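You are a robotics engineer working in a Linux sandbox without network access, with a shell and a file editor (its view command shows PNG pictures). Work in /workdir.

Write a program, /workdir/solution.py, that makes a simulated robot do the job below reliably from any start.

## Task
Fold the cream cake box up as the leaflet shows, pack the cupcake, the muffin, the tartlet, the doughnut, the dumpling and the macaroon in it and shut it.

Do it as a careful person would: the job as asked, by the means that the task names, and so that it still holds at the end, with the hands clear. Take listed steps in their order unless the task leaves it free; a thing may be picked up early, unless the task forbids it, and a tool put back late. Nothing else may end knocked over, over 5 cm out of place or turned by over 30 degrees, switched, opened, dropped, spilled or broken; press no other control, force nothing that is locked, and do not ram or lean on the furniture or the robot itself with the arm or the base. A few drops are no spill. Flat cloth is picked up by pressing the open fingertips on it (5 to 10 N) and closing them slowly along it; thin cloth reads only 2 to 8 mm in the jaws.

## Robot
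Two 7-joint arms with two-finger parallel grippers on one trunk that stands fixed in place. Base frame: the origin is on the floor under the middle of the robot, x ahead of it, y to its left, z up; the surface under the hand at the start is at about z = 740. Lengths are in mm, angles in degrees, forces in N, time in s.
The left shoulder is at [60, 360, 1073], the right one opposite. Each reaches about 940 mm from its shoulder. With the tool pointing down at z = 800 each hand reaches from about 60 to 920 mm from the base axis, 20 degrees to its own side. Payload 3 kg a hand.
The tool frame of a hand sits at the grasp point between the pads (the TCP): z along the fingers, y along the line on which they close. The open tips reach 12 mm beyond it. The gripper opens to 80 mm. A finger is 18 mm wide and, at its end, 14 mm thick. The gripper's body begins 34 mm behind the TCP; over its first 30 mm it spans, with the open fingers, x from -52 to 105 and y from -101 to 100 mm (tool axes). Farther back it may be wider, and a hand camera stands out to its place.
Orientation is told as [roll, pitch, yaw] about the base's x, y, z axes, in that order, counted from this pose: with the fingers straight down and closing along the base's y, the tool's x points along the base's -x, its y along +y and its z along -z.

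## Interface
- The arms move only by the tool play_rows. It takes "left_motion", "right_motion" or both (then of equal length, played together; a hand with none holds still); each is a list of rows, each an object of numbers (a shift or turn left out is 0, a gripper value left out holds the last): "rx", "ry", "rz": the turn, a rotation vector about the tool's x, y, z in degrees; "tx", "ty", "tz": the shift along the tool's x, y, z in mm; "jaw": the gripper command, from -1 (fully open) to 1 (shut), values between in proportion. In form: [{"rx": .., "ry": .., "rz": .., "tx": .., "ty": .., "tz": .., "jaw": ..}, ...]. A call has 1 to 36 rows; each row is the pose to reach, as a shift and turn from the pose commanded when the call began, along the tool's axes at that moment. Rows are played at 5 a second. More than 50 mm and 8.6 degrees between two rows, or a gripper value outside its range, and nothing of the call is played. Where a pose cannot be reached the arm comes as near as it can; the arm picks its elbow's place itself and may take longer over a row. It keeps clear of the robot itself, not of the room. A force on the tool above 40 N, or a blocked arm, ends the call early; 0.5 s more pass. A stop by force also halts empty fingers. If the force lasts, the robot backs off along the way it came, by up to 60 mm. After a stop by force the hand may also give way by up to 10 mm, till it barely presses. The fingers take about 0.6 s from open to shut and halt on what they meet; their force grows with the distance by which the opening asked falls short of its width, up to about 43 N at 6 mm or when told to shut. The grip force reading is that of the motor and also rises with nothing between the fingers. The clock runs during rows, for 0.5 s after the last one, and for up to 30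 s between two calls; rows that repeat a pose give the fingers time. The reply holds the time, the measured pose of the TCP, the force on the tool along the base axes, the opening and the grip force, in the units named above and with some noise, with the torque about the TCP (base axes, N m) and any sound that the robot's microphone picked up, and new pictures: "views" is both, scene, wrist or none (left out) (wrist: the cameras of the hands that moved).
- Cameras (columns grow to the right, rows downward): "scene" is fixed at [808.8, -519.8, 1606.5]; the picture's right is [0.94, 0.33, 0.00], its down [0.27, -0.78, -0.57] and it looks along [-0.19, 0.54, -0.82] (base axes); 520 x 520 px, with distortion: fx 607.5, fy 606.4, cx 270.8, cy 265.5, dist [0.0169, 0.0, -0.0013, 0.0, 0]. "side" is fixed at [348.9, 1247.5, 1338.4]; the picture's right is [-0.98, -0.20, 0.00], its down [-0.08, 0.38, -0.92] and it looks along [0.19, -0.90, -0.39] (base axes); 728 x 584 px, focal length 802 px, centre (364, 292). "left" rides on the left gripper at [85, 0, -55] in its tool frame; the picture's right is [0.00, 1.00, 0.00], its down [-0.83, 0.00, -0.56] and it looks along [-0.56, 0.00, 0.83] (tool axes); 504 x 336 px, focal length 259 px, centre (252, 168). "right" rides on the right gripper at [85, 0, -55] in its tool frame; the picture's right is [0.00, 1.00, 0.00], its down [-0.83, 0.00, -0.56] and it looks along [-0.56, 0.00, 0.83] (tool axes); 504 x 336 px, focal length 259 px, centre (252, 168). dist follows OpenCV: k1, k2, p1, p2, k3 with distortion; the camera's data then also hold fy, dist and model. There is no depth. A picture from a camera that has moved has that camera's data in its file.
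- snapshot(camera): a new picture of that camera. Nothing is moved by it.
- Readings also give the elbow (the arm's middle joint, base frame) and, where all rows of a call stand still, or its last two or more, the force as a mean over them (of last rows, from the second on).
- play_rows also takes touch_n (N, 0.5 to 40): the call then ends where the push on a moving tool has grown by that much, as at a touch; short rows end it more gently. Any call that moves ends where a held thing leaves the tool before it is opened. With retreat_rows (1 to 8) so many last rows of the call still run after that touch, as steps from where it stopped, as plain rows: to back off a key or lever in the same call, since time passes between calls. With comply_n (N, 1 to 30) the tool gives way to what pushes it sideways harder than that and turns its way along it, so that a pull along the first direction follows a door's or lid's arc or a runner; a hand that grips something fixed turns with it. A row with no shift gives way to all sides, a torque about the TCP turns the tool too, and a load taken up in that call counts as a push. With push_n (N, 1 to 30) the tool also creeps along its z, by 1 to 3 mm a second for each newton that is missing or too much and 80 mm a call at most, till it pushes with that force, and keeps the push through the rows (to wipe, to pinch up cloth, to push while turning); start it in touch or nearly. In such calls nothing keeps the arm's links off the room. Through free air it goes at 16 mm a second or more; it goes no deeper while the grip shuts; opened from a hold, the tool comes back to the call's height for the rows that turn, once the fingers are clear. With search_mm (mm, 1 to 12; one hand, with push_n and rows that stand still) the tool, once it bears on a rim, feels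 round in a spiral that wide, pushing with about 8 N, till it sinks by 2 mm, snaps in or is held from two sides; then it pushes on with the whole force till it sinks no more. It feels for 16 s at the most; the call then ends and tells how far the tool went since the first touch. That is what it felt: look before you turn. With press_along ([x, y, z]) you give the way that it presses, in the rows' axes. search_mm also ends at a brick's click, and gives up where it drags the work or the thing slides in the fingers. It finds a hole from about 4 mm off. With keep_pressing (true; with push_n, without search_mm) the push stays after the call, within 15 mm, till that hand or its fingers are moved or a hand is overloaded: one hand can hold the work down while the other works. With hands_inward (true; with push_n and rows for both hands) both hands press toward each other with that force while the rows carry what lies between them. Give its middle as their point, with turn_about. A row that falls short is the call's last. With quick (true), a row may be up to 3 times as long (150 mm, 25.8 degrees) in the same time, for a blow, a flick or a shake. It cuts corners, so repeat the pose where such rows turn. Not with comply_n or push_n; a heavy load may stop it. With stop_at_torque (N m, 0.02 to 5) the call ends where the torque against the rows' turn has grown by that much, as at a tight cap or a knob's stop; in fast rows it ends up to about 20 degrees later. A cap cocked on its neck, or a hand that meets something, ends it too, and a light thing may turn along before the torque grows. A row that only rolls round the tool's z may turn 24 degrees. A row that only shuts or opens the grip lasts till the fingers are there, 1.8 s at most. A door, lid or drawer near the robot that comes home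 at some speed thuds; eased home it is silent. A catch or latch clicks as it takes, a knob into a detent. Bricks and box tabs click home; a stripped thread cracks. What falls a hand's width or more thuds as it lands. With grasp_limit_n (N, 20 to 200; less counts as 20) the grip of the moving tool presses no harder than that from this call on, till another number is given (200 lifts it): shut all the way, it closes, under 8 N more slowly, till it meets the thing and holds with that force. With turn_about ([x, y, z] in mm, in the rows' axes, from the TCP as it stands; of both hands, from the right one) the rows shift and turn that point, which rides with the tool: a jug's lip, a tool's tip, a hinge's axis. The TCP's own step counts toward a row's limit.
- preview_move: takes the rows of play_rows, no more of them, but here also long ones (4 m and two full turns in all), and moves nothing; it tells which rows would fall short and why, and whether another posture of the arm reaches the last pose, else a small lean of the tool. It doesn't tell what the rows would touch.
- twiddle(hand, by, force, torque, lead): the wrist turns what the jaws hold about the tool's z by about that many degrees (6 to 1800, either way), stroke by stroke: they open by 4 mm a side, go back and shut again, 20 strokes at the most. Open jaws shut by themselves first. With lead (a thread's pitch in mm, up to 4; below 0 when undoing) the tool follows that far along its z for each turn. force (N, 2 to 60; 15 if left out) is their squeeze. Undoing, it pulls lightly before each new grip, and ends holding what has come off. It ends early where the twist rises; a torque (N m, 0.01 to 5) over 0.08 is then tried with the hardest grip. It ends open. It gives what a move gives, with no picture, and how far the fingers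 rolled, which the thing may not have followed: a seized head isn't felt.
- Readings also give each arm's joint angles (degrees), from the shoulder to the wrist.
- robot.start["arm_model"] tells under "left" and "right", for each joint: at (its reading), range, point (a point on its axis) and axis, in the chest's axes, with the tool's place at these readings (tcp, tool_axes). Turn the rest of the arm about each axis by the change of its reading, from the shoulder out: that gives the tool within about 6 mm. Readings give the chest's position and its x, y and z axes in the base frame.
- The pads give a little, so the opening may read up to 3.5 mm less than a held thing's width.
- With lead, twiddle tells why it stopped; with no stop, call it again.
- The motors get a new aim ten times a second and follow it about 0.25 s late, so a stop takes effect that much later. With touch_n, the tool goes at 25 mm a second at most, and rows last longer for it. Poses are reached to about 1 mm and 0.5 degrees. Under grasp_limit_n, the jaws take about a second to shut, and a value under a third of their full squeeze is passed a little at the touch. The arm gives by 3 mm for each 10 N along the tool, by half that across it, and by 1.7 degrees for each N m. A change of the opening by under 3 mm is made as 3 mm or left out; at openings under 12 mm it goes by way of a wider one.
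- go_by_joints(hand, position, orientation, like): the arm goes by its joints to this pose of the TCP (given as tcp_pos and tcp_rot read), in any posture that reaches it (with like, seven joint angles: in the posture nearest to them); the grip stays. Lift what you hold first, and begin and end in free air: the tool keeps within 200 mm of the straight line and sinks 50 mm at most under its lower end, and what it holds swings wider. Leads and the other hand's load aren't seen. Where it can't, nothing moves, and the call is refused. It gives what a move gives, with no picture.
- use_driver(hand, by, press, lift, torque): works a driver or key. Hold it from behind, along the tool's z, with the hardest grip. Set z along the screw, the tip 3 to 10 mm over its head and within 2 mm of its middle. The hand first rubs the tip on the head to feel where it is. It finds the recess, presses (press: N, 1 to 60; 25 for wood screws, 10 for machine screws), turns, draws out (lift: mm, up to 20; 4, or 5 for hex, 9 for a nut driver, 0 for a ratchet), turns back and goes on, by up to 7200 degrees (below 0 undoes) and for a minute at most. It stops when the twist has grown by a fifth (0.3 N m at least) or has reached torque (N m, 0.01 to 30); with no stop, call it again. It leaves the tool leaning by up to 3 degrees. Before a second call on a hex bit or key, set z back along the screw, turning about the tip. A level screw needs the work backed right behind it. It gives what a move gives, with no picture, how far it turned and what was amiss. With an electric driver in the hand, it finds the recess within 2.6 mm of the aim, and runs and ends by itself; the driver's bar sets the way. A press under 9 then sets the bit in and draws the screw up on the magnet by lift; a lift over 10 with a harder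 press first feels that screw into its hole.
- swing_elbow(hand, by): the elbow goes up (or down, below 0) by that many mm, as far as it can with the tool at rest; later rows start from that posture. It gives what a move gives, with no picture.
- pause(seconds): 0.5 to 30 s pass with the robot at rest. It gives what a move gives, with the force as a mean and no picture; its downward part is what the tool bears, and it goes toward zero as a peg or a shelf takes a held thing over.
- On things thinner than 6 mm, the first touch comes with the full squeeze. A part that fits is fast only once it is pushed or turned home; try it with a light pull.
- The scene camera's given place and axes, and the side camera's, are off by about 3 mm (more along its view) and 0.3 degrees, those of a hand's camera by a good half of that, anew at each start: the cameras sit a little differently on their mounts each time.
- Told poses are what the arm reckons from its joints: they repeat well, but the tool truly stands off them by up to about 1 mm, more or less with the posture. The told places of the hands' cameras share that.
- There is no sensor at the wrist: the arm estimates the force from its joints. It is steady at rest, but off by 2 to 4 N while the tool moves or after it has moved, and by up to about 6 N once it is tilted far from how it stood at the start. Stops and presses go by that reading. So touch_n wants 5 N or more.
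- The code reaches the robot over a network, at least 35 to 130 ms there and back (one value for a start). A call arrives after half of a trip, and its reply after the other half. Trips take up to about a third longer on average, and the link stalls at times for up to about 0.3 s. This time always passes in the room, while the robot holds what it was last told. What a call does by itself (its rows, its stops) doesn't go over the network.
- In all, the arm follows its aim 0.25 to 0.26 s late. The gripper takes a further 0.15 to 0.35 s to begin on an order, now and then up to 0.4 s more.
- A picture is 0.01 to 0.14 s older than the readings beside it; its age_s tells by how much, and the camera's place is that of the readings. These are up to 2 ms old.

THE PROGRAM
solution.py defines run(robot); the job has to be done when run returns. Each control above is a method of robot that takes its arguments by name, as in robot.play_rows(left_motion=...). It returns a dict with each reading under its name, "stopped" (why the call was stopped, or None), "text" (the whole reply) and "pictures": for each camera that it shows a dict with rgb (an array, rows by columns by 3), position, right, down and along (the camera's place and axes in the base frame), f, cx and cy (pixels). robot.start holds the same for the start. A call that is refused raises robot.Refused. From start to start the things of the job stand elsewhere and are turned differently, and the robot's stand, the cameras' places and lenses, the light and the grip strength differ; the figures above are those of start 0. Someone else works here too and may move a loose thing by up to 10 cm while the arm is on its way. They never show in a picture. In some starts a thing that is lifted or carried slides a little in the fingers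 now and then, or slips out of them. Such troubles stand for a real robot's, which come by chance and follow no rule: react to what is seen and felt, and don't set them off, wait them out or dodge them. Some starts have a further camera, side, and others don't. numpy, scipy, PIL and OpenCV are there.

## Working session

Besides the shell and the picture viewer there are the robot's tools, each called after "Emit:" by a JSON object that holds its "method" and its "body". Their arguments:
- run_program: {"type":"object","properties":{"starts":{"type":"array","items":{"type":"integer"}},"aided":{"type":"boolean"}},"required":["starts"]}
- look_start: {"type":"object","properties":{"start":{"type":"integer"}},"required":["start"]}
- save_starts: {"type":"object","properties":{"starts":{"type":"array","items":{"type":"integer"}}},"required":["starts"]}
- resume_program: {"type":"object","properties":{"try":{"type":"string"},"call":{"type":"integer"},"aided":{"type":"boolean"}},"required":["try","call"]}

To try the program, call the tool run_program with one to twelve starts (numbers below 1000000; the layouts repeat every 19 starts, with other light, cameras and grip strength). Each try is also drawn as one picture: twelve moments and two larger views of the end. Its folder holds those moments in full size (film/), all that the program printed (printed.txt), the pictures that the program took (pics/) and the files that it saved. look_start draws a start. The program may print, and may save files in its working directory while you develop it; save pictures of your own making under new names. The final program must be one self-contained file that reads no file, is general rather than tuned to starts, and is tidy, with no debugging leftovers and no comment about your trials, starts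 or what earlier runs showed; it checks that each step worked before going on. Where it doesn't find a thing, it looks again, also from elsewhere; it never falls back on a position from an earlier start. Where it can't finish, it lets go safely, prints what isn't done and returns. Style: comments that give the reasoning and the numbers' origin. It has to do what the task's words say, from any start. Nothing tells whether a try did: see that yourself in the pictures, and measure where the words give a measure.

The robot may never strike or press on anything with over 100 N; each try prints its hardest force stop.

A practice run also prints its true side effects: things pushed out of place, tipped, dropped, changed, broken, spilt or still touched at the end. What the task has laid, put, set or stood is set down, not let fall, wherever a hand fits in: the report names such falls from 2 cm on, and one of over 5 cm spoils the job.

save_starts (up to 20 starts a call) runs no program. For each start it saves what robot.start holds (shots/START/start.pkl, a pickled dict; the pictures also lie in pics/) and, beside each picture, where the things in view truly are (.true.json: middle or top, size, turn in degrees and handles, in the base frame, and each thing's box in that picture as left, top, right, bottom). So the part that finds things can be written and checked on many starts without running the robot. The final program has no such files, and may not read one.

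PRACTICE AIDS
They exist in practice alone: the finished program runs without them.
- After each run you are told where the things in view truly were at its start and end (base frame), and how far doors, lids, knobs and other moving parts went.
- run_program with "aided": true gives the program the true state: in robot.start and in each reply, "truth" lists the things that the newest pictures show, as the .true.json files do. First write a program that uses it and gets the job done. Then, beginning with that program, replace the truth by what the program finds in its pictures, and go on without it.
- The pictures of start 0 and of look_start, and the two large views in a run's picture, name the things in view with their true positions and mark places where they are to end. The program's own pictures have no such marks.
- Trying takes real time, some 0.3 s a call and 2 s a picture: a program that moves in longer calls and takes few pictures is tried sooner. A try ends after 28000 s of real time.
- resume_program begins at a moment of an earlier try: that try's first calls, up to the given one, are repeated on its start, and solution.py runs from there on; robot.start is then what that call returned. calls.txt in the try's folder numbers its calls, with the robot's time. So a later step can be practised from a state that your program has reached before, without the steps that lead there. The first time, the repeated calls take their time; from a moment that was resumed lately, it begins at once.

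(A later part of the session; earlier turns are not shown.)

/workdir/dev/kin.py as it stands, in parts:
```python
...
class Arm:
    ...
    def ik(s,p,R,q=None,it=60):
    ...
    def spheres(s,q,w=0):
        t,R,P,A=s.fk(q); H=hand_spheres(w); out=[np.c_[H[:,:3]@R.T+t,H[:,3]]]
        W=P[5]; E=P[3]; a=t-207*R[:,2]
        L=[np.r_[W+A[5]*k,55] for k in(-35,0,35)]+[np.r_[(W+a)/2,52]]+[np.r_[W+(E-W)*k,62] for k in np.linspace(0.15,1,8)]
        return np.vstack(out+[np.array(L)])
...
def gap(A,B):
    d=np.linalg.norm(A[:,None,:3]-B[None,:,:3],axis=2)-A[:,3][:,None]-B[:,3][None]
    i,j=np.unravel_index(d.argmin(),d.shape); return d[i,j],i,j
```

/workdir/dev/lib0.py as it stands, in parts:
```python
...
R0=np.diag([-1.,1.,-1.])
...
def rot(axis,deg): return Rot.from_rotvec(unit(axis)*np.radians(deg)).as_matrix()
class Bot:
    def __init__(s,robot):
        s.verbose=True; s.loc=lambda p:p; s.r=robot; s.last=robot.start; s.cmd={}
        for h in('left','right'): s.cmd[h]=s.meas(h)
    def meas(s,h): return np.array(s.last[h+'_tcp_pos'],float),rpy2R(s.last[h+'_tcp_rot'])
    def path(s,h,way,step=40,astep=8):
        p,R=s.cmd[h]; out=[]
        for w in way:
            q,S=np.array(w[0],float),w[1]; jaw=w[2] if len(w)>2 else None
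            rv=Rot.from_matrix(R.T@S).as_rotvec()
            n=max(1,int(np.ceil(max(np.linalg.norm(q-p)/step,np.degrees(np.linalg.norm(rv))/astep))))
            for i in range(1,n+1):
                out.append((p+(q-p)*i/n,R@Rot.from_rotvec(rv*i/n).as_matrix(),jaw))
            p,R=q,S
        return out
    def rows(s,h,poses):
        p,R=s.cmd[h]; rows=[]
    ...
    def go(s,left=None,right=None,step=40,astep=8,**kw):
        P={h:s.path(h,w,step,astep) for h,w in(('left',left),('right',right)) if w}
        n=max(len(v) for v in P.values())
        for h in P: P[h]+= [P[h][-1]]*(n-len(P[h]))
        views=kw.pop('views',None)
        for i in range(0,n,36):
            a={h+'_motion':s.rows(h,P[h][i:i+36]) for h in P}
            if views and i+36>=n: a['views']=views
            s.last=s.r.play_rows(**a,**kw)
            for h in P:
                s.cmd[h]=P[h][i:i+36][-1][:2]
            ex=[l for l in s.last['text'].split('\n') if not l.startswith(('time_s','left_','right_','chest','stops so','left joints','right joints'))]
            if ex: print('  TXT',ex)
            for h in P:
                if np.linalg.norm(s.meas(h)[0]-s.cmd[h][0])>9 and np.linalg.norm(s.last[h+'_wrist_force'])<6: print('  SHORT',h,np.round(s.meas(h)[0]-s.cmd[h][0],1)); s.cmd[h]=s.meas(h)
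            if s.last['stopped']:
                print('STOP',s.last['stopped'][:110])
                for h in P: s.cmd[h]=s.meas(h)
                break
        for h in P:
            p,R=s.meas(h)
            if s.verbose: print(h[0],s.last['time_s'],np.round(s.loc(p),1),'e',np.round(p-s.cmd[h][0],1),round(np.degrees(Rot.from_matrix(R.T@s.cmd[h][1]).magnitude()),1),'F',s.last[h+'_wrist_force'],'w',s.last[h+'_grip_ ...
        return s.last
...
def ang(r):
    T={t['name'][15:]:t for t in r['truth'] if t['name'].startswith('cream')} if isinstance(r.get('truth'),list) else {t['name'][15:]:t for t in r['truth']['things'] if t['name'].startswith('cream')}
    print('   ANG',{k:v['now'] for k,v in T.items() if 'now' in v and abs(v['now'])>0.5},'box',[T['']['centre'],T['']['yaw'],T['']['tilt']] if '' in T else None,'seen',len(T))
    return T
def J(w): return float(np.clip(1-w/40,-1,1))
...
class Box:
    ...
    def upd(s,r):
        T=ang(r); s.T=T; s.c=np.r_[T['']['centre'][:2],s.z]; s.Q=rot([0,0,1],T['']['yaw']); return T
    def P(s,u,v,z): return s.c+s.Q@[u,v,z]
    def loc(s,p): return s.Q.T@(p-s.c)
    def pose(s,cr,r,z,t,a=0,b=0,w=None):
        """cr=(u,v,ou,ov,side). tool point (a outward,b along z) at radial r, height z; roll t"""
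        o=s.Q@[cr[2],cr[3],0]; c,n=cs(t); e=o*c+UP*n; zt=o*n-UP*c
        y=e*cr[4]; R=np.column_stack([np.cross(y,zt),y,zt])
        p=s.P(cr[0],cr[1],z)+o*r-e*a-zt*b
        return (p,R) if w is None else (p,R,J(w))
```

View /workdir/start0/pics/000_scene.png

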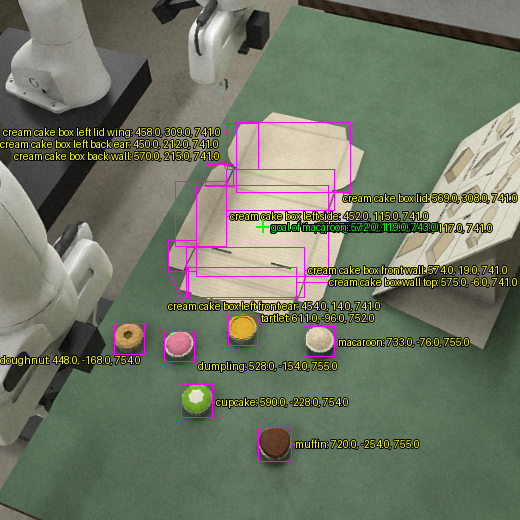

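View /workdir/start0/pics/000_side.png

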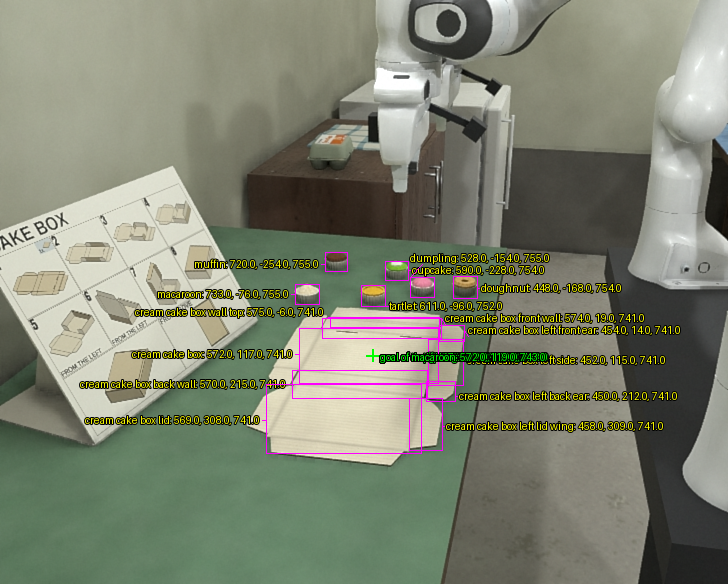

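```bash
cd /workdir && ls dev runs/013_start4 runs/013_start4/pics && cat runs/013_start4/printed.txt | head -80 && cat shots/4/pics/000_scene.true.json | head -c 3500
```

```text
dev:
a.png
b.png
c.png
crop.py
e1.py
e2.py
e3.py
kin.py
lib0.py
mont.png
mont.py
ortho.py
tile.py
top.py

runs/013_start4:
calls.txt
film
film.png
pics
printed.txt
solution.py

runs/013_start4/pics:
006_left.json
006_left.png
006_right.json
006_right.png
006_scene.json
006_scene.png
007_left.json
007_left.png
007_scene.json
007_scene.png
008_left.json
008_left.png
008_scene.json
008_scene.png
009_left.json
009_left.png
009_scene.json
009_scene.png
010_left.json
010_left.png
010_scene.json
010_scene.png
011_left.json
011_left.png
011_scene.json
011_scene.png
012_left.json
012_left.png
012_scene.json
012_scene.png
013_left.json
013_left.png
013_scene.json
013_scene.png
016_left.json
016_left.png
017_left.json
017_left.png
017_scene.json
017_scene.png
018_left.json
018_left.png
018_scene.json
018_scene.png
019_left.json
019_left.png
019_scene.json
019_scene.png
022_left.json
022_left.png
l 9.9 [113.   21.   14.2] e [0.5 1.  2.3] 0.2 F [-4.1, 0.4, 5.3] w 69.6
r 9.9 [-155.8  -25.3   12.5] e [-0.1 -0.3  0. ] 0.0 F [-0.1, -2.4, 1.3] w 70.0
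l 12.7 [106.6  22.8  14.7] e [4.1 2.8 1.8] 0.5 F [10.1, 1.6, -0.8] w 71.9
r 12.7 [-149.9  -24.8   12.6] e [-5.1  0.2  0.1] 0.5 F [-11.7, -1.9, 4.3] w 70.0
   ANG {} box [[584.0, 152.0, 742.0], 0.0, 0] seen 10
[0.05, -0.4, -0.03]
l 13.9 [105.3  22.4  17.9] e [3.6 2.4 1.8] 0.7 F [10.4, 2.2, -1.1] w 71.9
   ANG {'right side': 4.3} box [[584.0, 152.0, 743.0], 0.0, 1] seen 10
[-0.01, -0.06, -0.06] [-12.1, -1.9, 4.2]
l 14.9 [104.7  22.1  20.8] e [4.2 2.1 2.5] 0.8 F [10.3, 1.9, 0.1] w 71.9
   ANG {'right side': 8.6, 'left side': 0.9} box [[584.0, 152.0, 743.0], 0.0, 1] seen 10
[0.07, -0.19, -0.02] [-12.7, -2.4, 4.6]
l 16.3 [103.8  22.4  23.2] e [4.7 2.4 2.7] 0.5 F [11.8, 1.2, 0.3] w 71.6
   ANG {'right side': 13.2, 'left side': 1.0} box [[584.0, 152.0, 743.0], 0.0, 1] seen 10
[0.08, 0.03, 0.0] [-12.1, -1.9, 3.8]
l 17.6 [101.6  22.5  26.4] e [4.9 2.5 3.1] 0.4 F [11.5, 0.7, -0.1] w 71.6
   ANG {'right side': 19.6, 'left side': 1.1} box [[584.0, 152.0, 744.0], 0.0, 1] seen 10
[-0.07, -0.01, 0.01] [-13.0, -2.9, 5.2]
l 19.0 [93.3 20.9 26.4] e [-0.   0.9  0.2] 0.3 F [-1.6, -0.7, -0.5] w 70.0
   ANG {'right side': 3.6} box [[590.0, 152.0, 742.0], 1.0, 0] seen 10
[-0.03, -0.02, -0.09] [-0.3, -0.7, -0.6]
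l 20.2 [86.9 20.5 30.2] e [0.5 0.5 0.1] 0.4 F [-1.7, -0.1, -1.6] w 70.0
   ANG {'right side': 3.6} box [[590.0, 152.0, 742.0], 1.0, 0] seen 10
[-0.22, -0.21, 0.07] [0.3, -1.4, 0.1]
l 23.6 [113.2  21.3  32.8] e [ 0.2  1.3 -0.1] 0.5 F [-2.5, -0.2, -1.1] w 70.0
   ANG {'right side': 3.6} box [[590.0, 152.0, 742.0], 1.0, 0] seen 10
   ANG {'right side': 3.6} box [[590.0, 152.0, 742.0], 1.0, 0] seen 10
l 35.8 [109.9  20.3  19.7] e [-0.6  0.3 -0.3] 0.3 F [-0.4, -0.7, -0.5] w 78.9
   ANG {'right side': 3.6} box [[590.0, 152.0, 742.0], 1.0, 0] seen 10
l 39.7 [90.9 20.6 19.5] e [-0.1  0.6 -0.5] 0.2 F [-1.1, -2.2, -0.2] w 20.1
   ANG {'right side': 3.6} box [[590.0, 152.0, 742.0], 1.0, 0] seen 10
l 41.5 [115.   20.4  19.9] e [ 0.   0.4 -0.1] 0.3 F [-2.0, 0.1, 0.2] w 50.2
   ANG {'right side': 3.6} box [[590.0, 152.0, 742.0], 1.0, 0] seen 10
   ANG {'right side': 3.6} box [[590.0, 152.0, 742.0], 1.0, 0] seen 10
{"time_s": 0.0, "things": [{"name": "cream cake box", "centre": [584.0, 150.0, 741.0], "size": [198.0, 153.0, 3.0], "yaw": 0.0, "tilt": 0, "foot_top_z": [740.0, 743.0], "box": [220, 265, 345, 336]}, {"name": "cupcake", "centre": [466.0, -120.0, 754.0], "size": [46.0, 46.0, 29.0], "yaw": 124.0, "tilt": 0, "foot_top_z": [740.0, 769.0], "box": [348, 206, 370, 225]}, {"name": "cream cake box inside", "top": [584.0, 152.0, 743.0], "size": [171.0, 116.0], "yaw": 0.0}, {"name": "muffin", "centre": [565.0, -83.0, 755.0], "size": [46.0, 46.0, 30.0], "yaw": 15.0, "tilt": 0, "foot_top_z": [740.0, 770.0], "box": [299, 210, 321, 231]}, {"name": "tartlet", "centre": [477.0, -211.0, 752.0], "size": [46.0, 46.0, 24.0], "yaw": -88.0, "tilt": 0, "foot_top_z": [740.0, 763.0], "box": [344, 184, 365, 203]}, {"name": "doughnut", "centre": [648.0, -83.0, 754.0], "size": [46.0, 46.0, 29.0], "yaw":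 21.0, "tilt": 0, "foot_top_z": [740.0, 769.0], "box": [259, 207, 281, 228]}, {"name": "dumpling", "centre": [593.0, -291.0, 755.0], "size": [46.0, 46.0, 31.0], "yaw": -113.0, "tilt": 0, "foot_top_z": [740.0, 771.0], "box": [297, 165, 316, 182]}, {"name": "macaroon", "centre": [612.0, -189.0, 755.0], "size": [46.0, 46.0, 31.0], "yaw": -29.0, "tilt": 0, "foot_top_z": [740.0, 771.0], "box": [283, 186, 303, 203]}, {"name": "cream cake box left side", "centre": [463.0, 151.0, 741.0], "moves": "turns", "axis": [0.01, 1.0, 0.0], "pivot": [485.0, 151.0, 741.0], "now": 0.0, "shut_open": [90.0, 0.0], "box": [341, 276, 369, 337]}, {"name": "cream cake box back wall", "centre": [584.0, 249.0, 741.0], "moves": "turns", "axis": [1.0, -0.01, 0.0], "pivot": [584.0, 227.0, 741.0], "now": -0.0, "shut_open": [90.0, 0.0], "box": [214, 321, 340, 356]}, {"name": "cream cake box left back ear", "centre": [464.0, 249.0, 741.0], "handles": [[473.0, 267.0, 741.0]], "moves": "turns", "axis": [1.0, -0.01, 0.0], "pivot": [463.0, 224.0, 741.0], "now": 0.0, "shut_open": [90.0, 0.0], "box": [341, 333, 366, 360]}, {"name": "cream cake box front wall", "centre": [583.0, 52.0, 741.0], "moves": "turns", "axis": [-1.0, 0.01, 0.0], "pivot": [583.0, 74.0, 741.0], "now": -0.0, "shut_open": [90.0, 0.0], "box": [240, 251, 347, 276]}, {"name": "cream cake box left front ear", "centre": [463.0, 51.0, 741.0], "handles": [[471.0, 30.0, 741.0]], "moves": "turns", "axis": [-1.0, 0.01, 0.0], "pivot": [462.0, 78.0, 741.0], "now": -0.0, "shut_open": [90.0, 0.0], "box": [347, 259, 368, 279]}, {"name": "cream cake box wall top", "centre": [583.0, 27.0, 741.0], "moves": "turns", "axis": [-1.0, 0.01, 0.0], "pivot": [583.0, 31.0, 741.0], "now": -0.0, "shut_open": [90.0, 0.0], "box": [246, 250, 345, 261]}, {"name": "cream cake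 box right side", "centre": [704.0, 150.0, 741.0], "moves": "turns", "axis": [-0.01, -1.0, 0.0], "pivot": [683.0, 150.0, 741.0], "now": 0.0, "shut_open": [90.0, 0.0], "box": [195, 264, 239, 321]}, {"name": "cream cake box inner wall", "centre": [583.0, 3.0, 741.0], "handles": [[583.0, -10.0, 741.0]], "moves": "turns", "axis": [-1.0, 0.01, 0.0], "pivot": [583.0, 24.0, 741.0], "now": 0.0, "shut_open": [90.0, 0.0], "box": [247, 238, 345, 259]}]}
```

```bash
cd /workdir && sed -n '/^def run/,$p' runs/013_start4/solution.py; head -c 1500 runs/013_start4/calls.txt; cat runs/014_start4/printed.txt | head -40
```

```text
def run(robot):
    b=Bot(robot)
    c=np.array([584,150,740.6]); Q=np.eye(3)
    B=lambda u,v,z: c+Q@[u,v,z]
    b.loc=lambda p:Q.T@(p-c)
    Ry=rot([0,0,1],-90)@R0   # camera to +v, fingers along u
    def upd(r):
        nonlocal c,Q
        T=ang(r); c=np.r_[T['']['centre'][:2],740.6]; Q=rot([0,0,1],T['']['yaw']); return T
    W=70
    def far(u,z,t=None,v=20,w=W):
        if t is None: t=np.degrees(np.arcsin((z-3.5)/(W+14 if z>3.5 else W)))
        R=Q@rot([0,1,0],-t)@Ry; return (B(u,v,z)-R@[0,w/2,12],R,J(w))
    def near(u,z,t=-4,v=-25):
        R=Q@R0; return (B(-u,v,z-0.7)-R@[-8.75,0,12],R,J(W))
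    b.verbose=False
    b.go(left=[far(147,100,-2)],right=[near(147,150,v=-100)])
    b.go(left=[far(147,10,-2)]*2,right=[near(147,10)]*2,step=20)
    b.verbose=True; b.go(left=[far(147,-1.5,-2.3)],right=[near(147,1.2)],step=1.5)
    r=b.go(left=[far(137,-0.5,-2.3)],right=[near(136,1.2)],step=1,views='both'); ang(r); print(r['left_torque'])
    def arc(a): return 99+38*np.cos(np.radians(a)),0.5+38*np.sin(np.radians(a))
    for aa in ((2,4,6),(9,12),(15,18),(22,26),(30,35),(40,45,50)):
        r=b.go(left=[far(*arc(a)) for a in aa],views='both'); ang(r); print(r['left_torque'],r['right_wrist_force'])
    u,z=arc(50)
    r=b.go(left=[far(u+4,z),far(150,z+4,20)],step=2,views='both'); ang(r)
    robot.pause(seconds=10); ang(robot.snapshot(camera='left'))
    r=b.go(left=[far(150,8,0,w=79),far(101,8,0,w=79)][:1],step=4,views='both'); ang(r)
    r=b.go(left=[far(150,8,0,w=50),far(101,8,0,w=20)],step=3,views='both'); ang(r)
    r=b.go(left=[far(140,8,0,w=50)],step=4,views='both'); ang(r)
    robot.pause(seconds=20); upd(robot.snapshot(camera='left'))
1 3.0 s play_rows
2 5.4 s play_rows
3 7.7 s play_rows
4 9.9 s play_rows
5 12.7 s play_rows
6 13.9 s play_rows
7 14.9 s play_rows
8 16.3 s play_rows
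9 17.6 s play_rows
10 19.0 s play_rows
11 20.2 s play_rows
12 23.6 s play_rows
13 34.2 s pause
14 34.2 s snapshot
15 35.8 s play_rows
16 39.7 s play_rows
17 41.5 s play_rows
18 62.1 s pause
19 62.1 s snapshot
   ANG {} box [[584.0, 150.0, 741.0], 0.0, 0] seen 10
l 9.8 [-114.3   -0.3   13.7] e [ 0.5 -0.3  8.4] 1.0 F [-6.9, 4.3, 20.3] w 47.9
tilt -2.4020614522134447 -2.7734594020846552
l 11.2 [-114.    -0.3   13.7] e [ 0.8 -0.3  8.4] 0.9 F [-7.0, 2.1, 19.1] w 47.2
   ANG {} box [[588.0, 151.0, 741.0], 0.0, 0] seen 10
grip 11.6
l 13.2 [-100.2   -0.2   30.1] e [ 2.2 -0.2  5.8] 0.8 F [-1.7, 0.1, 15.3] w 42.2
   ANG {} box [[588.0, 151.0, 741.0], 0.0, 0] seen 10
grip 0.0 31.299089640383738
l 14.6 [-102.3    0.5   35.5] e [0.1 0.5 0.2] 0.3 F [-1.9, 0.0, 1.1] w 43.6
l 15.9 [-102.6    0.1   36.8] e [-0.2  0.1  1.5] 0.3 F [-2.9, -0.2, 4.8] w 62.7
   ANG {} box [[590.0, 151.0, 741.0], 0.0, 0] seen 10
l 16.7 [-108.5   -0.9   65.6] e [-0.1  0.1  0.3] 0.4 F [-1.4, -0.6, 0.1] w 63.4
   ANG {} box [[590.0, 151.0, 742.0], 0.0, 0] seen 10
l 23.9 [-115.    -0.6   13.6] e [-0.2 -0.6  9.3] 0.9 F [-7.7, 0.3, 23.0] w 48.2
tilt -2.302062825234778 -2.7734594020846552
l 25.7 [-114.8   -0.7   13.5] e [ 0.  -0.7  9.2] 0.8 F [-8.1, 0.7, 23.4] w 47.9
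   ANG {} box [[593.0, 151.0, 741.0], 0.0, 0] seen 10
grip 9.0
l 27.6 [-100.1   -0.5   29.9] e [ 2.3 -0.5  6.6] 0.8 F [-2.9, 0.9, 16.8] w 43.2
   ANG {'left side': 1.0} box [[594.0, 151.0, 741.0], 0.0, 0] seen 10
grip 0.1 31.19977261709036
l 29.0 [-102.5    0.2   35.6] e [-0.1  0.2  0.3] 0.2 F [-1.9, -0.5, 1.0] w 44.9
l 30.4 [-102.7   -0.6   36.7] e [-0.3 -0.6  1.4] 0.2 F [-2.6, -0.4, 5.5] w 62.4
   ANG {'left side': 1.0} box [[596.0, 151.0, 741.0], 0.0, 0] seen 10
l 31.1 [-108.1    0.6   65.5] e [0.3 0.6 0.2] 0.1 F [-1.0, -0.1, 2.1] w 63.0
   ANG {'left side': 1.0} box [[596.0, 151.0, 742.0], 0.0, 0] seen 10
l 38.0 [-114.7    0.1   13.6] e [0.1 0.1 7.3] 0.8 F [-6.9, 1.6, 16.9] w 47.5
tilt -2.2020641980634585 -2.7734594020846552
l 39.0 [-113.8   -0.4   13.8] e [ 1.  -0.4  7.5] 0.6 F [-5.9, 2.1, 16.6] w 47.2
   ANG {'left side': 1.6} box [[600.0, 152.0, 741.0], 1.0, 0] seen 10
grip 8.1
l 41.0 [-100.4   -0.1   30.5] e [ 2.  -0.1  5.2] 0.7 F [-0.6, 0.3, 14.8] w 43.6
   ANG {'left side': 1.6} box [[601.0, 151.0, 741.0], 1.0, 0] seen 10
grip 0.1 31.29994694118748
l 42.3 [-102.3    0.2   35.4] e [0.1 0.2 0.1] 0.3 F [-1.0, -1.4, 1.1] w 44.6
l 43.7 [-102.3   -0.2   36.7] e [ 0.1 -0.2  1.4] 0.2 F [-2.8, -0.2, 5.1] w 62.7
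   ANG {'left side': 1.6} box [[602.0, 152.0, 741.0], 1.0, 0] seen 10
l 44.5 [-107.9    1.2   65.2] e [ 0.5  0.3 -0.1] 0.3 F [-0.4, 0.4, 0.2] w 63.4
   ANG {'left side': 1.6} box [[602.0, 152.0, 742.0], 1.0, 0] seen 10
```

```bash
cd /workdir && cat > dev/e4.py <<'EOF'
def run(robot):
    b=Bot(robot); X=Box(robot.snapshot(camera='scene')); b.loc=X.loc
    W=70; cr=(99,0,1,0,1)
    def far(r,z,t=None,w=W):
        if t is None: t=min(20,np.degrees(np.arcsin((z-3.5)/(W+14 if z>3.5 else W))))
        return X.pose(cr,r,z,t,W/2,12,w)
    def near(u,z,v=0):
        R=X.Q@R0; return (X.P(-u,v,z)-R@[-8.75,0,12],R,J(W))
    def look(): return ang(robot.snapshot(camera='left'))
    b.verbose=False
    b.go(left=[far(48,100,-2)],right=[near(147,150,v=-100)])
    b.go(left=[far(48,10,-2)]*2,right=[near(147,10)]*2,step=20)
    b.verbose=True; b.go(left=[far(48,-1.5,-2.3)],right=[near(147,0.3)],step=1.5)
    r=b.go(left=[far(42-7,-1.5,-2.3)],right=[near(141-8,-0.5)],step=1.2); print(r['left_torque'])
    def arc(a,r=35): return r*np.cos(np.radians(a)),-1.5+r*np.sin(np.radians(a))
    r=b.go(left=[far(*arc(a)) for a in (4,10,17,25,33,41,49,55,60)],views='both'); ang(r); print(r['left_torque'],r['right_wrist_force'])
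    u,z=arc(60)
    r=b.go(left=[far(u+8,z+8),far(50,z+8,20)],step=3,views='both'); ang(r)
    robot.pause(seconds=10); look()
    b.go(right=[near(141-4,0.5)],step=2)
    b.go(left=[far(55,15,0)],step=5)
    for rr,z in ((30,20),(20,25),(10,28),(0,30),(40,30),(-10,30),(40,30),(-20,30),(20,30)):
        r=b.go(left=[far(rr,z,0)]*3,step=4,views='wrist'); ang(r); print(r['right_wrist_force'])
    robot.pause(seconds=20); look()
EOF
cat dev/lib0.py dev/e4.py > solution.py
```

```text
(no output)
```

Emit:
{"method": "resume_program", "body": {"try": "runs/007_start4", "call": 1, "aided": true}}

```text
start 4: the program ran to its end; ended at 76 s after 22 calls; force stops 0; side effects: none; picture: runs/015_start4/film.png
truly, at the start (base frame, mm): cream cake box middle [584.0, 150.0, 741.0], turned 0.0 degrees; cupcake middle [466.0, -120.0, 754.0], turned 124.0 degrees; cream cake box inside top [584.0, 152.0, 743.0], turned 0.0 degrees; muffin middle [565.0, -83.0, 755.0], turned 15.0 degrees; tartlet middle [477.0, -211.0, 752.0], turned -88.0 degrees; doughnut middle [648.0, -83.0, 754.0], turned 21.0 degrees; dumpling middle [593.0, -291.0, 755.0], turned -113.0 degrees; macaroon middle [612.0, -189.0, 755.0], turned -29.0 degrees; cream cake box left side middle [463.0, 151.0, 741.0], turned to 0.0 degrees (shut 90.0, open 0.0); cream cake box back wall middle [584.0, 249.0, 741.0], turned to -0.0 degrees (shut 90.0, open 0.0); cream cake box left back ear middle [464.0, 249.0, 741.0], turned to 0.0 degrees (shut 90.0, open 0.0); cream cake box front wall middle [583.0, 52.0, 741.0], turned to -0.0 degrees (shut 90.0, open 0.0); cream cake box left front ear middle [463.0, 51.0, 741.0], turned to -0.0 degrees (shut 90.0, open 0.0); cream cake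 box wall top middle [583.0, 27.0, 741.0], turned to -0.0 degrees (shut 90.0, open 0.0); cream cake box right side middle [704.0, 150.0, 741.0], turned to 0.0 degrees (shut 90.0, open 0.0); cream cake box inner wall middle [583.0, 3.0, 741.0], turned to 0.0 degrees (shut 90.0, open 0.0)
truly, at the end (base frame, mm): cream cake box middle [595.0, 152.0, 742.0], turned 1.0 degrees; cupcake middle [466.0, -120.0, 754.0], turned 124.0 degrees; cream cake box inside top [595.0, 154.0, 743.0], turned 1.0 degrees; muffin middle [565.0, -83.0, 755.0], turned 15.0 degrees; tartlet middle [477.0, -211.0, 752.0], turned -88.0 degrees; doughnut middle [648.0, -83.0, 754.0], turned 21.0 degrees; dumpling middle [593.0, -291.0, 755.0], turned -113.0 degrees; macaroon middle [612.0, -189.0, 755.0], turned -29.0 degrees; cream cake box left side middle [474.0, 151.0, 742.0], turned to -0.0 degrees (shut 90.0, open 0.0); cream cake box right side middle [715.0, 154.0, 747.0], turned to 15.5 degrees (shut 90.0, open 0.0); cream cake box left back ear middle [474.0, 249.0, 742.0], turned to 0.0 degrees (shut 90.0, open 0.0); cream cake box left front ear middle [476.0, 51.0, 742.0], turned to 0.0 degrees (shut 90.0, open 0.0); cream cake box right front ear middle [716.0, 53.0, 747.0], turned to -0.0 degrees (shut 90.0, open 0.0); cream cake box right back ear middle [714.0, 251.0, 747.0], turned to 0.0 degrees (shut 90.0, open 0.0); cream cake box front wall middle [596.0, 54.0, 742.0], turned to -0.0 degrees (shut 90.0, open 0.0); cream cake box back wall middle [594.0, 251.0, 742.0], turned to -0.0 degrees (shut 90.0, open 0.0)
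truly, parts that move: cream cake box left side turns from 90 (shut) to 0 (open) degrees: 0 at the start, 0 to 0 on the way, -0 at the end; cream cake box back wall turns from 90 (shut) to 0 (open) degrees: -0 at the start, -0 to -0 on the way, -0 at the end; cream cake box left back ear turns from 90 (shut) to 0 (open) degrees: 0 at the start, 0 to 0 on the way, 0 at the end; cream cake box front wall turns from 90 (shut) to 0 (open) degrees: -0 at the start, -0 to -0 on the way, -0 at the end; cream cake box left front ear turns from 90 (shut) to 0 (open) degrees: -0 at the start, -0 to -0 on the way, 0 at the end; cream cake box wall top turns from 90 (shut) to 0 (open) degrees: -0 at the start, -0 to -0 on the way, 0 at the end; cream cake box right side turns from 90 (shut) to 0 (open) degrees: 0 at the start, 0 to 40.2 on the way, 15.5 at the end; cream cake box inner wall turns from 90 (shut) to 0 (open) degrees: 0 at the start, 0 to 0 on the way, 0 at the end
.0 F [2.0, -2.8, 2.3] w 70.0
l 13.1 [105.8   2.3  15. ] e [6.3 2.3 3.1] 0.9 F [16.0, 0.8, -0.6] w 72.9
r 13.1 [-150.2    1.    12.1] e [-8.4  1.   0.6] 0.6 F [-17.8, -5.9, 8.5] w 70.0
[-0.09, -0.35, -0.27]
  TXT ['left hand out of reach, approached as far as the arm can: row 7 (row 7: the arm would meet the other arm; short by 4.0 mm and 2.0 degrees)']
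l 15.7 [94.2  2.4 31.7] e [14.7  2.4  2. ] 4.0 F [13.3, 2.0, 4.7] w 72.6
   ANG {'right side': 40.2} box [[585.0, 152.0, 742.0], 0.0, 0] seen 10
[0.1, -0.33, -0.01] [-16.6, -2.3, 6.2]
  SHORT left [ 9.5  0.9 -7. ]
l 18.9 [121.5   0.9  29.1] e [0. 0. 0.] 0.0 F [-1.7, -0.5, -0.7] w 70.0
   ANG {'right side': 15.5} box [[595.0, 152.0, 742.0], 1.0, 0] seen 10
   ANG {'right side': 15.5} box [[595.0, 152.0, 742.0], 1.0, 0] seen 10
r 30.7 [-145.2    0.1   11.8] e [ 0.6  0.1 -0.7] 0.0 F [0.4, -1.8, 0.4] w 70.0
l 31.7 [118.8   0.1  27. ] e [-0.2  0.1  0. ] 0.5 F [-0.7, -1.2, -0.3] w 70.0
l 34.1 [93.8  0.1 32.5] e [-0.2  0.1  0.5] 0.6 F [-1.0, -0.7, -0.5] w 70.0
   ANG {'right side': 15.5} box [[595.0, 152.0, 742.0], 1.0, 0] seen 10
[-0.5, -1.6, 0.3]
l 35.6 [83.8  0.3 37. ] e [-0.2  0.3  0. ] 0.6 F [-0.7, -1.2, -0.6] w 70.0
   ANG {'right side': 15.5} box [[595.0, 152.0, 742.0], 1.0, 0] seen 10
[-0.6, -1.6, 0.3]
l 37.2 [73.3  0.1 40.6] e [-0.7  0.1  0.6] 0.6 F [-0.1, -0.6, -0.4] w 70.0
   ANG {'right side': 15.5} box [[595.0, 152.0, 742.0], 1.0, 0] seen 10
[-0.5, -1.6, 0.3]
l 38.8 [63.3 -0.2 41.9] e [-0.7 -0.2 -0.1] 0.6 F [-1.1, -0.2, 0.3] w 70.0
   ANG {'right side': 15.5} box [[595.0, 152.0, 742.0], 1.0, 0] seen 10
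[-0.5, -1.7, 0.4]
l 41.8 [103.9   0.   42.1] e [-0.1  0.   0.1] 0.6 F [-1.6, -0.5, 0.1] w 70.0
   ANG {'right side': 15.5} box [[595.0, 152.0, 742.0], 1.0, 0] seen 10
[-0.5, -1.6, 0.3]
l 45.3 [53.3 -0.1 42.1] e [-0.7 -0.1  0.1] 0.6 F [-1.5, -0.2, 0.2] w 70.0
   ANG {'right side': 15.5} box [[595.0, 152.0, 742.0], 1.0, 0] seen 10
[-0.5, -1.8, 0.4]
l 48.9 [103.3  -0.3  41.9] e [-0.7 -0.3 -0.1] 0.6 F [-1.0, 0.3, -0.3] w 70.0
   ANG {'right side': 15.5} box [[595.0, 152.0, 742.0], 1.0, 0] seen 10
[-0.5, -1.8, 0.4]
l 52.9 [43.7 -0.3 41.7] e [-0.3 -0.3 -0.3] 0.6 F [-1.1, -0.5, 0.3] w 70.0
   ANG {'right side': 15.5} box [[595.0, 152.0, 742.0], 1.0, 0] seen 10
[-1.2, -1.8, 0.1]
l 55.9 [83.6  0.1 41.6] e [-0.4  0.1 -0.4] 0.6 F [-2.3, -1.7, -1.2] w 70.0
   ANG {'right side': 15.5} box [[595.0, 152.0, 742.0], 1.0, 0] seen 10
[-1.2, -1.8, 0.1]
   ANG {'right side': 15.5} box [[595.0, 152.0, 742.0], 1.0, 0] seen 10
```

```bash
cd /workdir
python - <<'EOF'
s=open('dev/lib0.py').read()
s=s.replace('''def pose(s,cr,r,z,t,a=0,b=0,w=None):''','''def pose(s,cr,r,z,t,a=0,b=0,w=None,pitch=0):''')
s=s.replace('''        p=s.P(cr[0],cr[1],z)+o*r-e*a-zt*b
''','''        R=R@rot([0,1,0],pitch)
        p=s.P(cr[0],cr[1],z)+o*r-e*a-R[:,2]*b+R[:,0]*8.75*np.sign(pitch)
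''')
open('dev/lib0.py','w').write(s)
EOF
cat > dev/e4.py <<'EOF'
def run(robot):
    b=Bot(robot); X=Box(robot.snapshot(camera='scene')); b.loc=X.loc
    W=70; CR={'left':(99,12,1,0,-1),'right':(-99,-18,-1,0,1)}; PI={'left':30,'right':-10}
    def pad(h,r,z,t=None,w=W):
        if t is None: t=min(18,np.degrees(np.arcsin((z-3.5)/(W+14 if z>3.5 else W))))
        return X.pose(CR[h],r,z,t,W/2,12,w,PI[h])
    def look(c='left'): return ang(robot.snapshot(camera=c))
    def both(*way,**k): return b.go(left=[pad('left',*w) for w in way],right=[pad('right',*w) for w in way],**k)
    print(pad('left',48,100,-2),pad('right',48,100,-2),b.cmd['left'])
    b.verbose=False
    b.go(left=[(X.P(80,80,150),R0),pad('left',48,100,-2)])
    b.go(right=[pad('right',48,100,-2)])
    print(b.last['left_joint angles'],b.last['right_joint angles'])
    both((48,10,-2),(48,10,-2),step=20)
    b.verbose=True; both((48,-1.5,-2.3),step=1.5)
    both((35,-1.5,-2.3),step=1.2)
    def arc(a,r=35): return r*np.cos(np.radians(a)),-1.5+r*np.sin(np.radians(a))
    r=both(*[arc(a) for a in (4,10,17,25,33,41,49,55,60)],views='both'); ang(r)
    u,z=arc(60)
    r=both((u+12,z+4),(50,z+4),step=3,views='both'); X.upd(r)
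    b.go(left=[pad('left',45,12,0)],right=[pad('right',45,12,0)],step=5)
    def edge(a): return 42*np.cos(np.radians(a))-2,42*np.sin(np.radians(a))-10,0
    r=both(*[edge(a) for a in (30,40,50,60,70,80,90)],step=4,views='both'); ang(r)
    for rr in (30,-10,30,-20,20,-25,20):
        r=both(*[(rr,30,0)]*2,step=5,views='wrist'); ang(r)
    robot.pause(seconds=20); look()
EOF
cat dev/lib0.py dev/e4.py > solution.py
```

```text
(no output)
```

Emit:
{"method": "resume_program", "body": {"try": "runs/007_start4", "call": 1, "aided": true}}

```text
start 4: the program ran to its end; ended at 69 s after 19 calls; force stops 1, the hardest at 47 N; side effects: none; picture: runs/016_start4/film.png
truly, at the start (base frame, mm): cream cake box middle [584.0, 150.0, 741.0], turned 0.0 degrees; cupcake middle [466.0, -120.0, 754.0], turned 124.0 degrees; cream cake box inside top [584.0, 152.0, 743.0], turned 0.0 degrees; muffin middle [565.0, -83.0, 755.0], turned 15.0 degrees; tartlet middle [477.0, -211.0, 752.0], turned -88.0 degrees; doughnut middle [648.0, -83.0, 754.0], turned 21.0 degrees; dumpling middle [593.0, -291.0, 755.0], turned -113.0 degrees; macaroon middle [612.0, -189.0, 755.0], turned -29.0 degrees; cream cake box left side middle [463.0, 151.0, 741.0], turned to 0.0 degrees (shut 90.0, open 0.0); cream cake box back wall middle [584.0, 249.0, 741.0], turned to -0.0 degrees (shut 90.0, open 0.0); cream cake box left back ear middle [464.0, 249.0, 741.0], turned to 0.0 degrees (shut 90.0, open 0.0); cream cake box front wall middle [583.0, 52.0, 741.0], turned to -0.0 degrees (shut 90.0, open 0.0); cream cake box left front ear middle [463.0, 51.0, 741.0], turned to -0.0 degrees (shut 90.0, open 0.0); cream cake box wall top middle [583.0, 27.0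, 741.0], turned to -0.0 degrees (shut 90.0, open 0.0); cream cake box right side middle [704.0, 150.0, 741.0], turned to 0.0 degrees (shut 90.0, open 0.0); cream cake box inner wall middle [583.0, 3.0, 741.0], turned to 0.0 degrees (shut 90.0, open 0.0)
truly, at the end (base frame, mm): cream cake box middle [585.0, 153.0, 742.0], turned 0.0 degrees; cupcake middle [466.0, -120.0, 754.0], turned 124.0 degrees; cream cake box inside top [585.0, 155.0, 743.0], turned 0.0 degrees; muffin middle [565.0, -83.0, 755.0], turned 15.0 degrees; tartlet middle [477.0, -211.0, 752.0], turned -88.0 degrees; doughnut middle [648.0, -83.0, 754.0], turned 21.0 degrees; dumpling middle [593.0, -291.0, 755.0], turned -113.0 degrees; macaroon middle [612.0, -189.0, 755.0], turned -29.0 degrees; cream cake box left side middle [464.0, 152.0, 743.0], turned to 2.6 degrees (shut 90.0, open 0.0); cream cake box right side middle [706.0, 154.0, 743.0], turned to 5.2 degrees (shut 90.0, open 0.0); cream cake box right back ear middle [705.0, 252.0, 743.0], turned to 0.0 degrees (shut 90.0, open 0.0); cream cake box left front ear middle [465.0, 52.0, 742.0], turned to 0.0 degrees (shut 90.0, open 0.0); cream cake box left back ear middle [464.0, 250.0, 742.0], turned to 0.0 degrees (shut 90.0, open 0.0); cream cake box right front ear middle [706.0, 54.0, 743.0], turned to 0.0 degrees (shut 90.0, open 0.0); cream cake box front wall middle [586.0, 55.0, 742.0], turned to 0.0 degrees (shut 90.0, open 0.0); cream cake box back wall middle [584.0, 252.0, 742.0], turned to -0.0 degrees (shut 90.0, open 0.0)
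truly, parts that move: cream cake box left side turns from 90 (shut) to 0 (open) degrees: 0 at the start, 0 to 2.6 on the way, 2.6 at the end; cream cake box back wall turns from 90 (shut) to 0 (open) degrees: -0 at the start, -0 to -0 on the way, -0 at the end; cream cake box left back ear turns from 90 (shut) to 0 (open) degrees: 0 at the start, 0 to 0 on the way, 0 at the end; cream cake box front wall turns from 90 (shut) to 0 (open) degrees: -0 at the start, -0 to -0 on the way, 0 at the end; cream cake box left front ear turns from 90 (shut) to 0 (open) degrees: -0 at the start, -0 to -0 on the way, 0 at the end; cream cake box wall top turns from 90 (shut) to 0 (open) degrees: -0 at the start, -0 to -0 on the way, -0 at the end; cream cake box right side turns from 90 (shut) to 0 (open) degrees: 0 at the start, 0 to 5.2 on the way, 5.2 at the end; cream cake box inner wall turns from 90 (shut) to 0 (open) degrees: 0 at the start, 0 to 0 on the way, 0 at the end
.9  0.6  0.1] 0.5 F [-2.0, -0.3, 0.0] w 70.0
r 27.6 [-108.7  -11.9   25. ] e [ 0.3 -0.4 -0.3] 0.2 F [-0.9, 0.2, -0.2] w 70.0
l 31.2 [61.8 11.3 46.9] e [-0.2  0.9  0.1] 0.3 F [-1.3, -0.7, 1.3] w 70.0
r 31.2 [-62.6 -11.2  44.9] e [-0.6  0.3 -0.4] 0.3 F [-2.9, -2.5, -0.2] w 70.0
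   ANG {'left side': 2.6, 'right side': 5.2} box [[585.0, 153.0, 742.0], 0.0, 0] seen 10
l 33.4 [94.2 11.2 44.3] e [ 0.2  0.8 -0.5] 0.3 F [-2.6, -1.8, 1.1] w 70.0
r 33.4 [-94.5 -11.6  43.2] e [-0.5 -0.1 -0.1] 0.2 F [0.5, -1.6, 1.4] w 70.0
   ANG {'left side': 2.6, 'right side': 5.2} box [[585.0, 153.0, 742.0], 0.0, 0] seen 10
l 35.7 [57.3 12.6 45.4] e [3.3 2.2 0.6] 0.4 F [7.8, -1.7, -2.4] w 70.0
r 35.7 [-57.3 -10.1  43.8] e [-3.3  1.4  0.5] 0.9 F [-10.6, -2.6, 3.0] w 70.0
   ANG {'left side': 2.6, 'right side': 5.2} box [[585.0, 153.0, 742.0], 0.0, 0] seen 10
l 38.1 [94.4 11.1 44.3] e [ 0.4  0.7 -0.5] 0.4 F [-1.9, -0.5, -0.4] w 70.0
r 38.1 [-94.4 -11.4  43.7] e [-0.4  0.1  0.4] 0.2 F [0.7, -0.9, 0.3] w 70.0
   ANG {'right side': 5.2, 'left side': 2.6} box [[585.0, 153.0, 742.0], 0.0, 0] seen 10
l 40.9 [54.1 16.4 45.8] e [10.1  6.   1. ] 1.1 F [30.5, 1.4, -6.7] w 70.0
r 40.9 [-57.5  -6.3  44.4] e [-13.5   5.2   1.1] 3.5 F [-32.7, -6.3, 5.9] w 70.0
   ANG {'left side': 2.6, 'right side': 5.2} box [[585.0, 153.0, 742.0], 0.0, 0] seen 10
l 43.3 [83.9 10.9 44.7] e [-0.1  0.5 -0.1] 0.4 F [-1.4, 0.7, 0.4] w 70.0
r 43.3 [-83.9 -11.5  43.3] e [ 0.1 -0.  -0. ] 0.2 F [-1.1, -1.3, 1.1] w 70.0
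   ANG {'left side': 2.6, 'right side': 5.2} box [[585.0, 153.0, 742.0], 0.0, 0] seen 10
  TXT ['stopped in row 10 (right hand): the force on the tool passed its limit at 47 N (the readings are from after the stop) (hand on the other arm); the commanded pose is now the measured one']
  SHORT left [15.4  8.   1.4]
  SHORT right [-17.6   6.7   0.8]
STOP stopped in row 10 (right hand): the force on the tool passed its limit at 47 N (the readings are from after th
l 45.9 [54.4 18.4 46.2] e [0. 0. 0.] 0.0 F [-1.0, -1.6, 1.8] w 70.0
r 45.9 [-56.6  -4.8  44.1] e [0. 0. 0.] 0.0 F [-1.9, -1.7, -1.5] w 70.0
   ANG {'left side': 2.6, 'right side': 5.2} box [[585.0, 153.0, 742.0], 0.0, 0] seen 10
l 48.1 [84.  10.7 44.5] e [ 0.   0.3 -0.3] 0.4 F [-2.0, -0.1, 1.5] w 70.0
r 48.1 [-84.7 -11.2  44. ] e [-0.7  0.3  0.7] 0.4 F [0.8, -2.4, -0.9] w 70.0
   ANG {'right side': 5.2, 'left side': 2.6} box [[585.0, 153.0, 742.0], 0.0, 0] seen 10
   ANG {'left side': 2.6, 'right side': 5.2} box [[585.0, 153.0, 742.0], 0.0, 0] seen 10
```

```bash
cd /workdir && head -c 2500 runs/016_start4/printed.txt
```

```text
   ANG {} box [[584.0, 150.0, 741.0], 0.0, 0] seen 10
(array([696.53669256, 160.42227772, 856.57979139]), array([[ 0.01744975, -0.99939083, -0.03022385],
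       [-0.8660254 ,  0.        , -0.5       ],
       [ 0.49969541,  0.0348995 , -0.86549784]]), -0.75) (array([471.51322036, 138.53328971, 855.15047237]), array([[ 0.00606023, -0.99939083,  0.03436929],
       [-0.98480775,  0.        ,  0.17364818],
       [-0.1735424 , -0.0348995 , -0.98420783]]), -0.75) (array([462.5, 149.8, 851.7]), array([[ 0.00349063,  0.99999236,  0.0017575 ],
       [ 0.99998782, -0.00349674,  0.00348453],
       [ 0.00349065,  0.00174532, -0.99999238]]))
[16.9, 36.3, -5.7, 101.1, 47.1, 48.4, 69.2] [28.5, 32.5, 21.5, 112.6, -12.5, 28.5, -33.6]
l 16.9 [113.   11.3  16.8] e [0.4 0.9 2.1] 0.4 F [-3.7, -0.4, 5.1] w 69.6
r 16.9 [-112.8  -11.2   14.7] e [-0.2  0.3  1.5] 0.3 F [-0.2, -2.5, 2.7] w 70.0
l 19.6 [105.7  13.6  17.4] e [6.1 3.2 2.7] 0.9 F [14.4, -0.8, 1.0] w 72.9
r 19.6 [-105.7  -10.8   14.9] e [-6.1  0.7  1.7] 0.6 F [-15.9, -4.8, 9.1] w 71.6
l 23.5 [80.1 11.3 32.1] e [ 1.4  0.9 -0.2] 0.9 F [1.7, -1.3, 0.1] w 70.0
r 23.5 [-81.1 -11.1  30.6] e [-2.   0.4 -0.4] 0.5 F [-5.2, -1.2, -0.8] w 70.0
   ANG {'left side': 2.6, 'right side': 5.2} box [[585.0, 153.0, 742.0], 0.0, 0] seen 10
l 26.4 [111.4  10.7  36.1] e [0.3 0.3 0.1] 0.3 F [-2.6, -1.3, 0.2] w 70.0
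r 26.4 [-111.6  -11.5   35. ] e [-0.  -0.   0.3] 0.2 F [-0.2, -2.6, -0.4] w 70.0
   ANG {'right side': 5.2, 'left side': 2.6} box [[585.0, 153.0, 742.0], 0.0, 0] seen 10
l 27.6 [108.1  11.   26.9] e [-0.9  0.6  0.1] 0.5 F [-2.0, -0.3, 0.0] w 70.0
r 27.6 [-108.7  -11.9   25. ] e [ 0.3 -0.4 -0.3] 0.2 F [-0.9, 0.2, -0.2] w 70.0
l 31.2 [61.8 11.3 46.9] e [-0.2  0.9  0.1] 0.3 F [-1.3, -0.7, 1.3] w 70.0
r 31.2 [-62.6 -11.2  44.9] e [-0.6  0.3 -0.4] 0.3 F [-2.9, -2.5, -0.2] w 70.0
   ANG {'left side': 2.6, 'right side': 5.2} box [[585.0, 153.0, 742.0], 0.0, 0] seen 10
l 33.4 [94.2 11.2 44.3] e [ 0.2  0.8 -0.5] 0.3 F [-2.6, -1.8, 1.1] w 70.0
r 33.4 [-94.5 -11.6  43.2] e [-0.5 -0.1 -0.1] 0.2 F [0.5, -1.6, 1.4] w 70.0
   ANG {'left side': 2.6, 'right side': 5.2} box [[585.0, 153.0, 742.0], 0.0, 0] seen 10
l 35.7 [57.3 12.6 45.4] e [3.3 2.2 0.6] 0.4 F [7.8, -1.7, -2.4] w 70.0
r 35.7 [-57.3 -10.1  43.8] e [-3.3  1.4  0.5] 0.9 F [-10.6, -2.6, 3.0] w 70.0
   ANG {'left side': 2.6, 'right side': 5.2} box [[585.0, 153.0, 742.0], 0.0, 0] seen 10
l 38.1 [94.4 11.1 44.3] e [ 0.4  0.7 -0.5] 0.4 F [-1.9, -0.5, -0.4] w 70.0
r 38.1 [-94.4 -11.4  43.7]
```

```bash
cd /workdir
python - <<'EOF'
s=open('dev/lib0.py').read()
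s=s.replace('''        for h in('left','right'): s.cmd[h]=s.meas(h)
''','''        for h in('left','right'): s.cmd[h]=s.meas(h)
        s.arm={h:Arm(MODEL if 'arm_model' not in robot.start else robot.start,h) for h in s.cmd}
    def check(s,P):
        q={h:np.radians(s.last[h+'_joint angles']) for h in s.cmd}; w={h:s.last[h+'_grip_width'] for h in q}; worst=(999,)
        for i in range(len(next(iter(P.values())))):
            for h in P:
                q[h],e=s.arm[h].ik(*P[h][i][:2],q[h],15)
                if e>0.01: print('  IK?',h,i,e)
                if P[h][i][2] is not None: w[h]=40*(1-P[h][i][2])
            worst=min(worst,gap(*[s.arm[h].spheres(q[h],w[h]) for h in q])+(i,))
        if worst[0]<25: print('  GAP',np.round(worst,0))
        if worst[0]<3: raise SystemExit
''',1)
s=s.replace('''        views=kw.pop('views',None)
''','''        views=kw.pop('views',None); s.check(P)
''')
open('dev/lib0.py','w').write(s)
EOF
cat > dev/e4.py <<'EOF'
def run(robot):
    print('arm_model' in robot.start)
    b=Bot(robot); X=Box(robot.snapshot(camera='scene')); b.loc=X.loc
    W=70; CR={'left':(99,12,1,0,-1),'right':(-99,-18,-1,0,1)}; PI={'left':30,'right':-10}
    def pad(h,r,z,t=None,w=W):
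        if t is None: t=min(18,np.degrees(np.arcsin((z-3.5)/(W+14 if z>3.5 else W))))
        return X.pose(CR[h],r,z,t,w/2,12,w,PI[h])
    def look(c='left'): return ang(robot.snapshot(camera=c))
    def both(*way,**k): return b.go(left=[pad('left',*w) for w in way],right=[pad('right',*w) for w in way],**k)
    b.verbose=False
    b.go(left=[(X.P(80,80,150),R0),pad('left',48,100,-2)])
    b.go(right=[pad('right',48,100,-2)])
    for k in range(3):
        b.verbose=False; both((48,10,-2),(48,10,-2),step=20)
        both((48,-1.5,-2.3),step=1.5); b.verbose=True
        both((32,-1.5,-2.3),step=1.5)
        def arc(a,r=32): return r*np.cos(np.radians(a)),-1.5+r*np.sin(np.radians(a))
        r=both(*[arc(a) for a in (4,10,17,25,33,41,49,55,60)],views='both'); ang(r)
        ok=abs(r['left_wrist_force'][0])>7
        u,z=arc(60)
        r=both((u+14,z+8),(50,z+4),step=3,views='both'); X.upd(r)
        if ok: break
    else: return
    both((50,50,0),(50,50,0,0),(50,50,0,0),(50,50,0,0),(50,50,0,0),(45,12,0,0),step=10)
    def edge(a): return 42*np.cos(np.radians(a))-3,42*np.sin(np.radians(a))-10,0,0
    r=both(*[edge(a) for a in (30,40,50,60,70,80,90)],step=4,views='both'); ang(r)
    for rr in (30,-10,30,-20,20,-25,20):
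        r=both(*[(rr,30,0,0)]*2,step=5,views='wrist'); ang(r)
    robot.pause(seconds=20); look()
EOF
cat dev/kin.py dev/lib0.py dev/e4.py > solution.py
```

```text
(no output)
```

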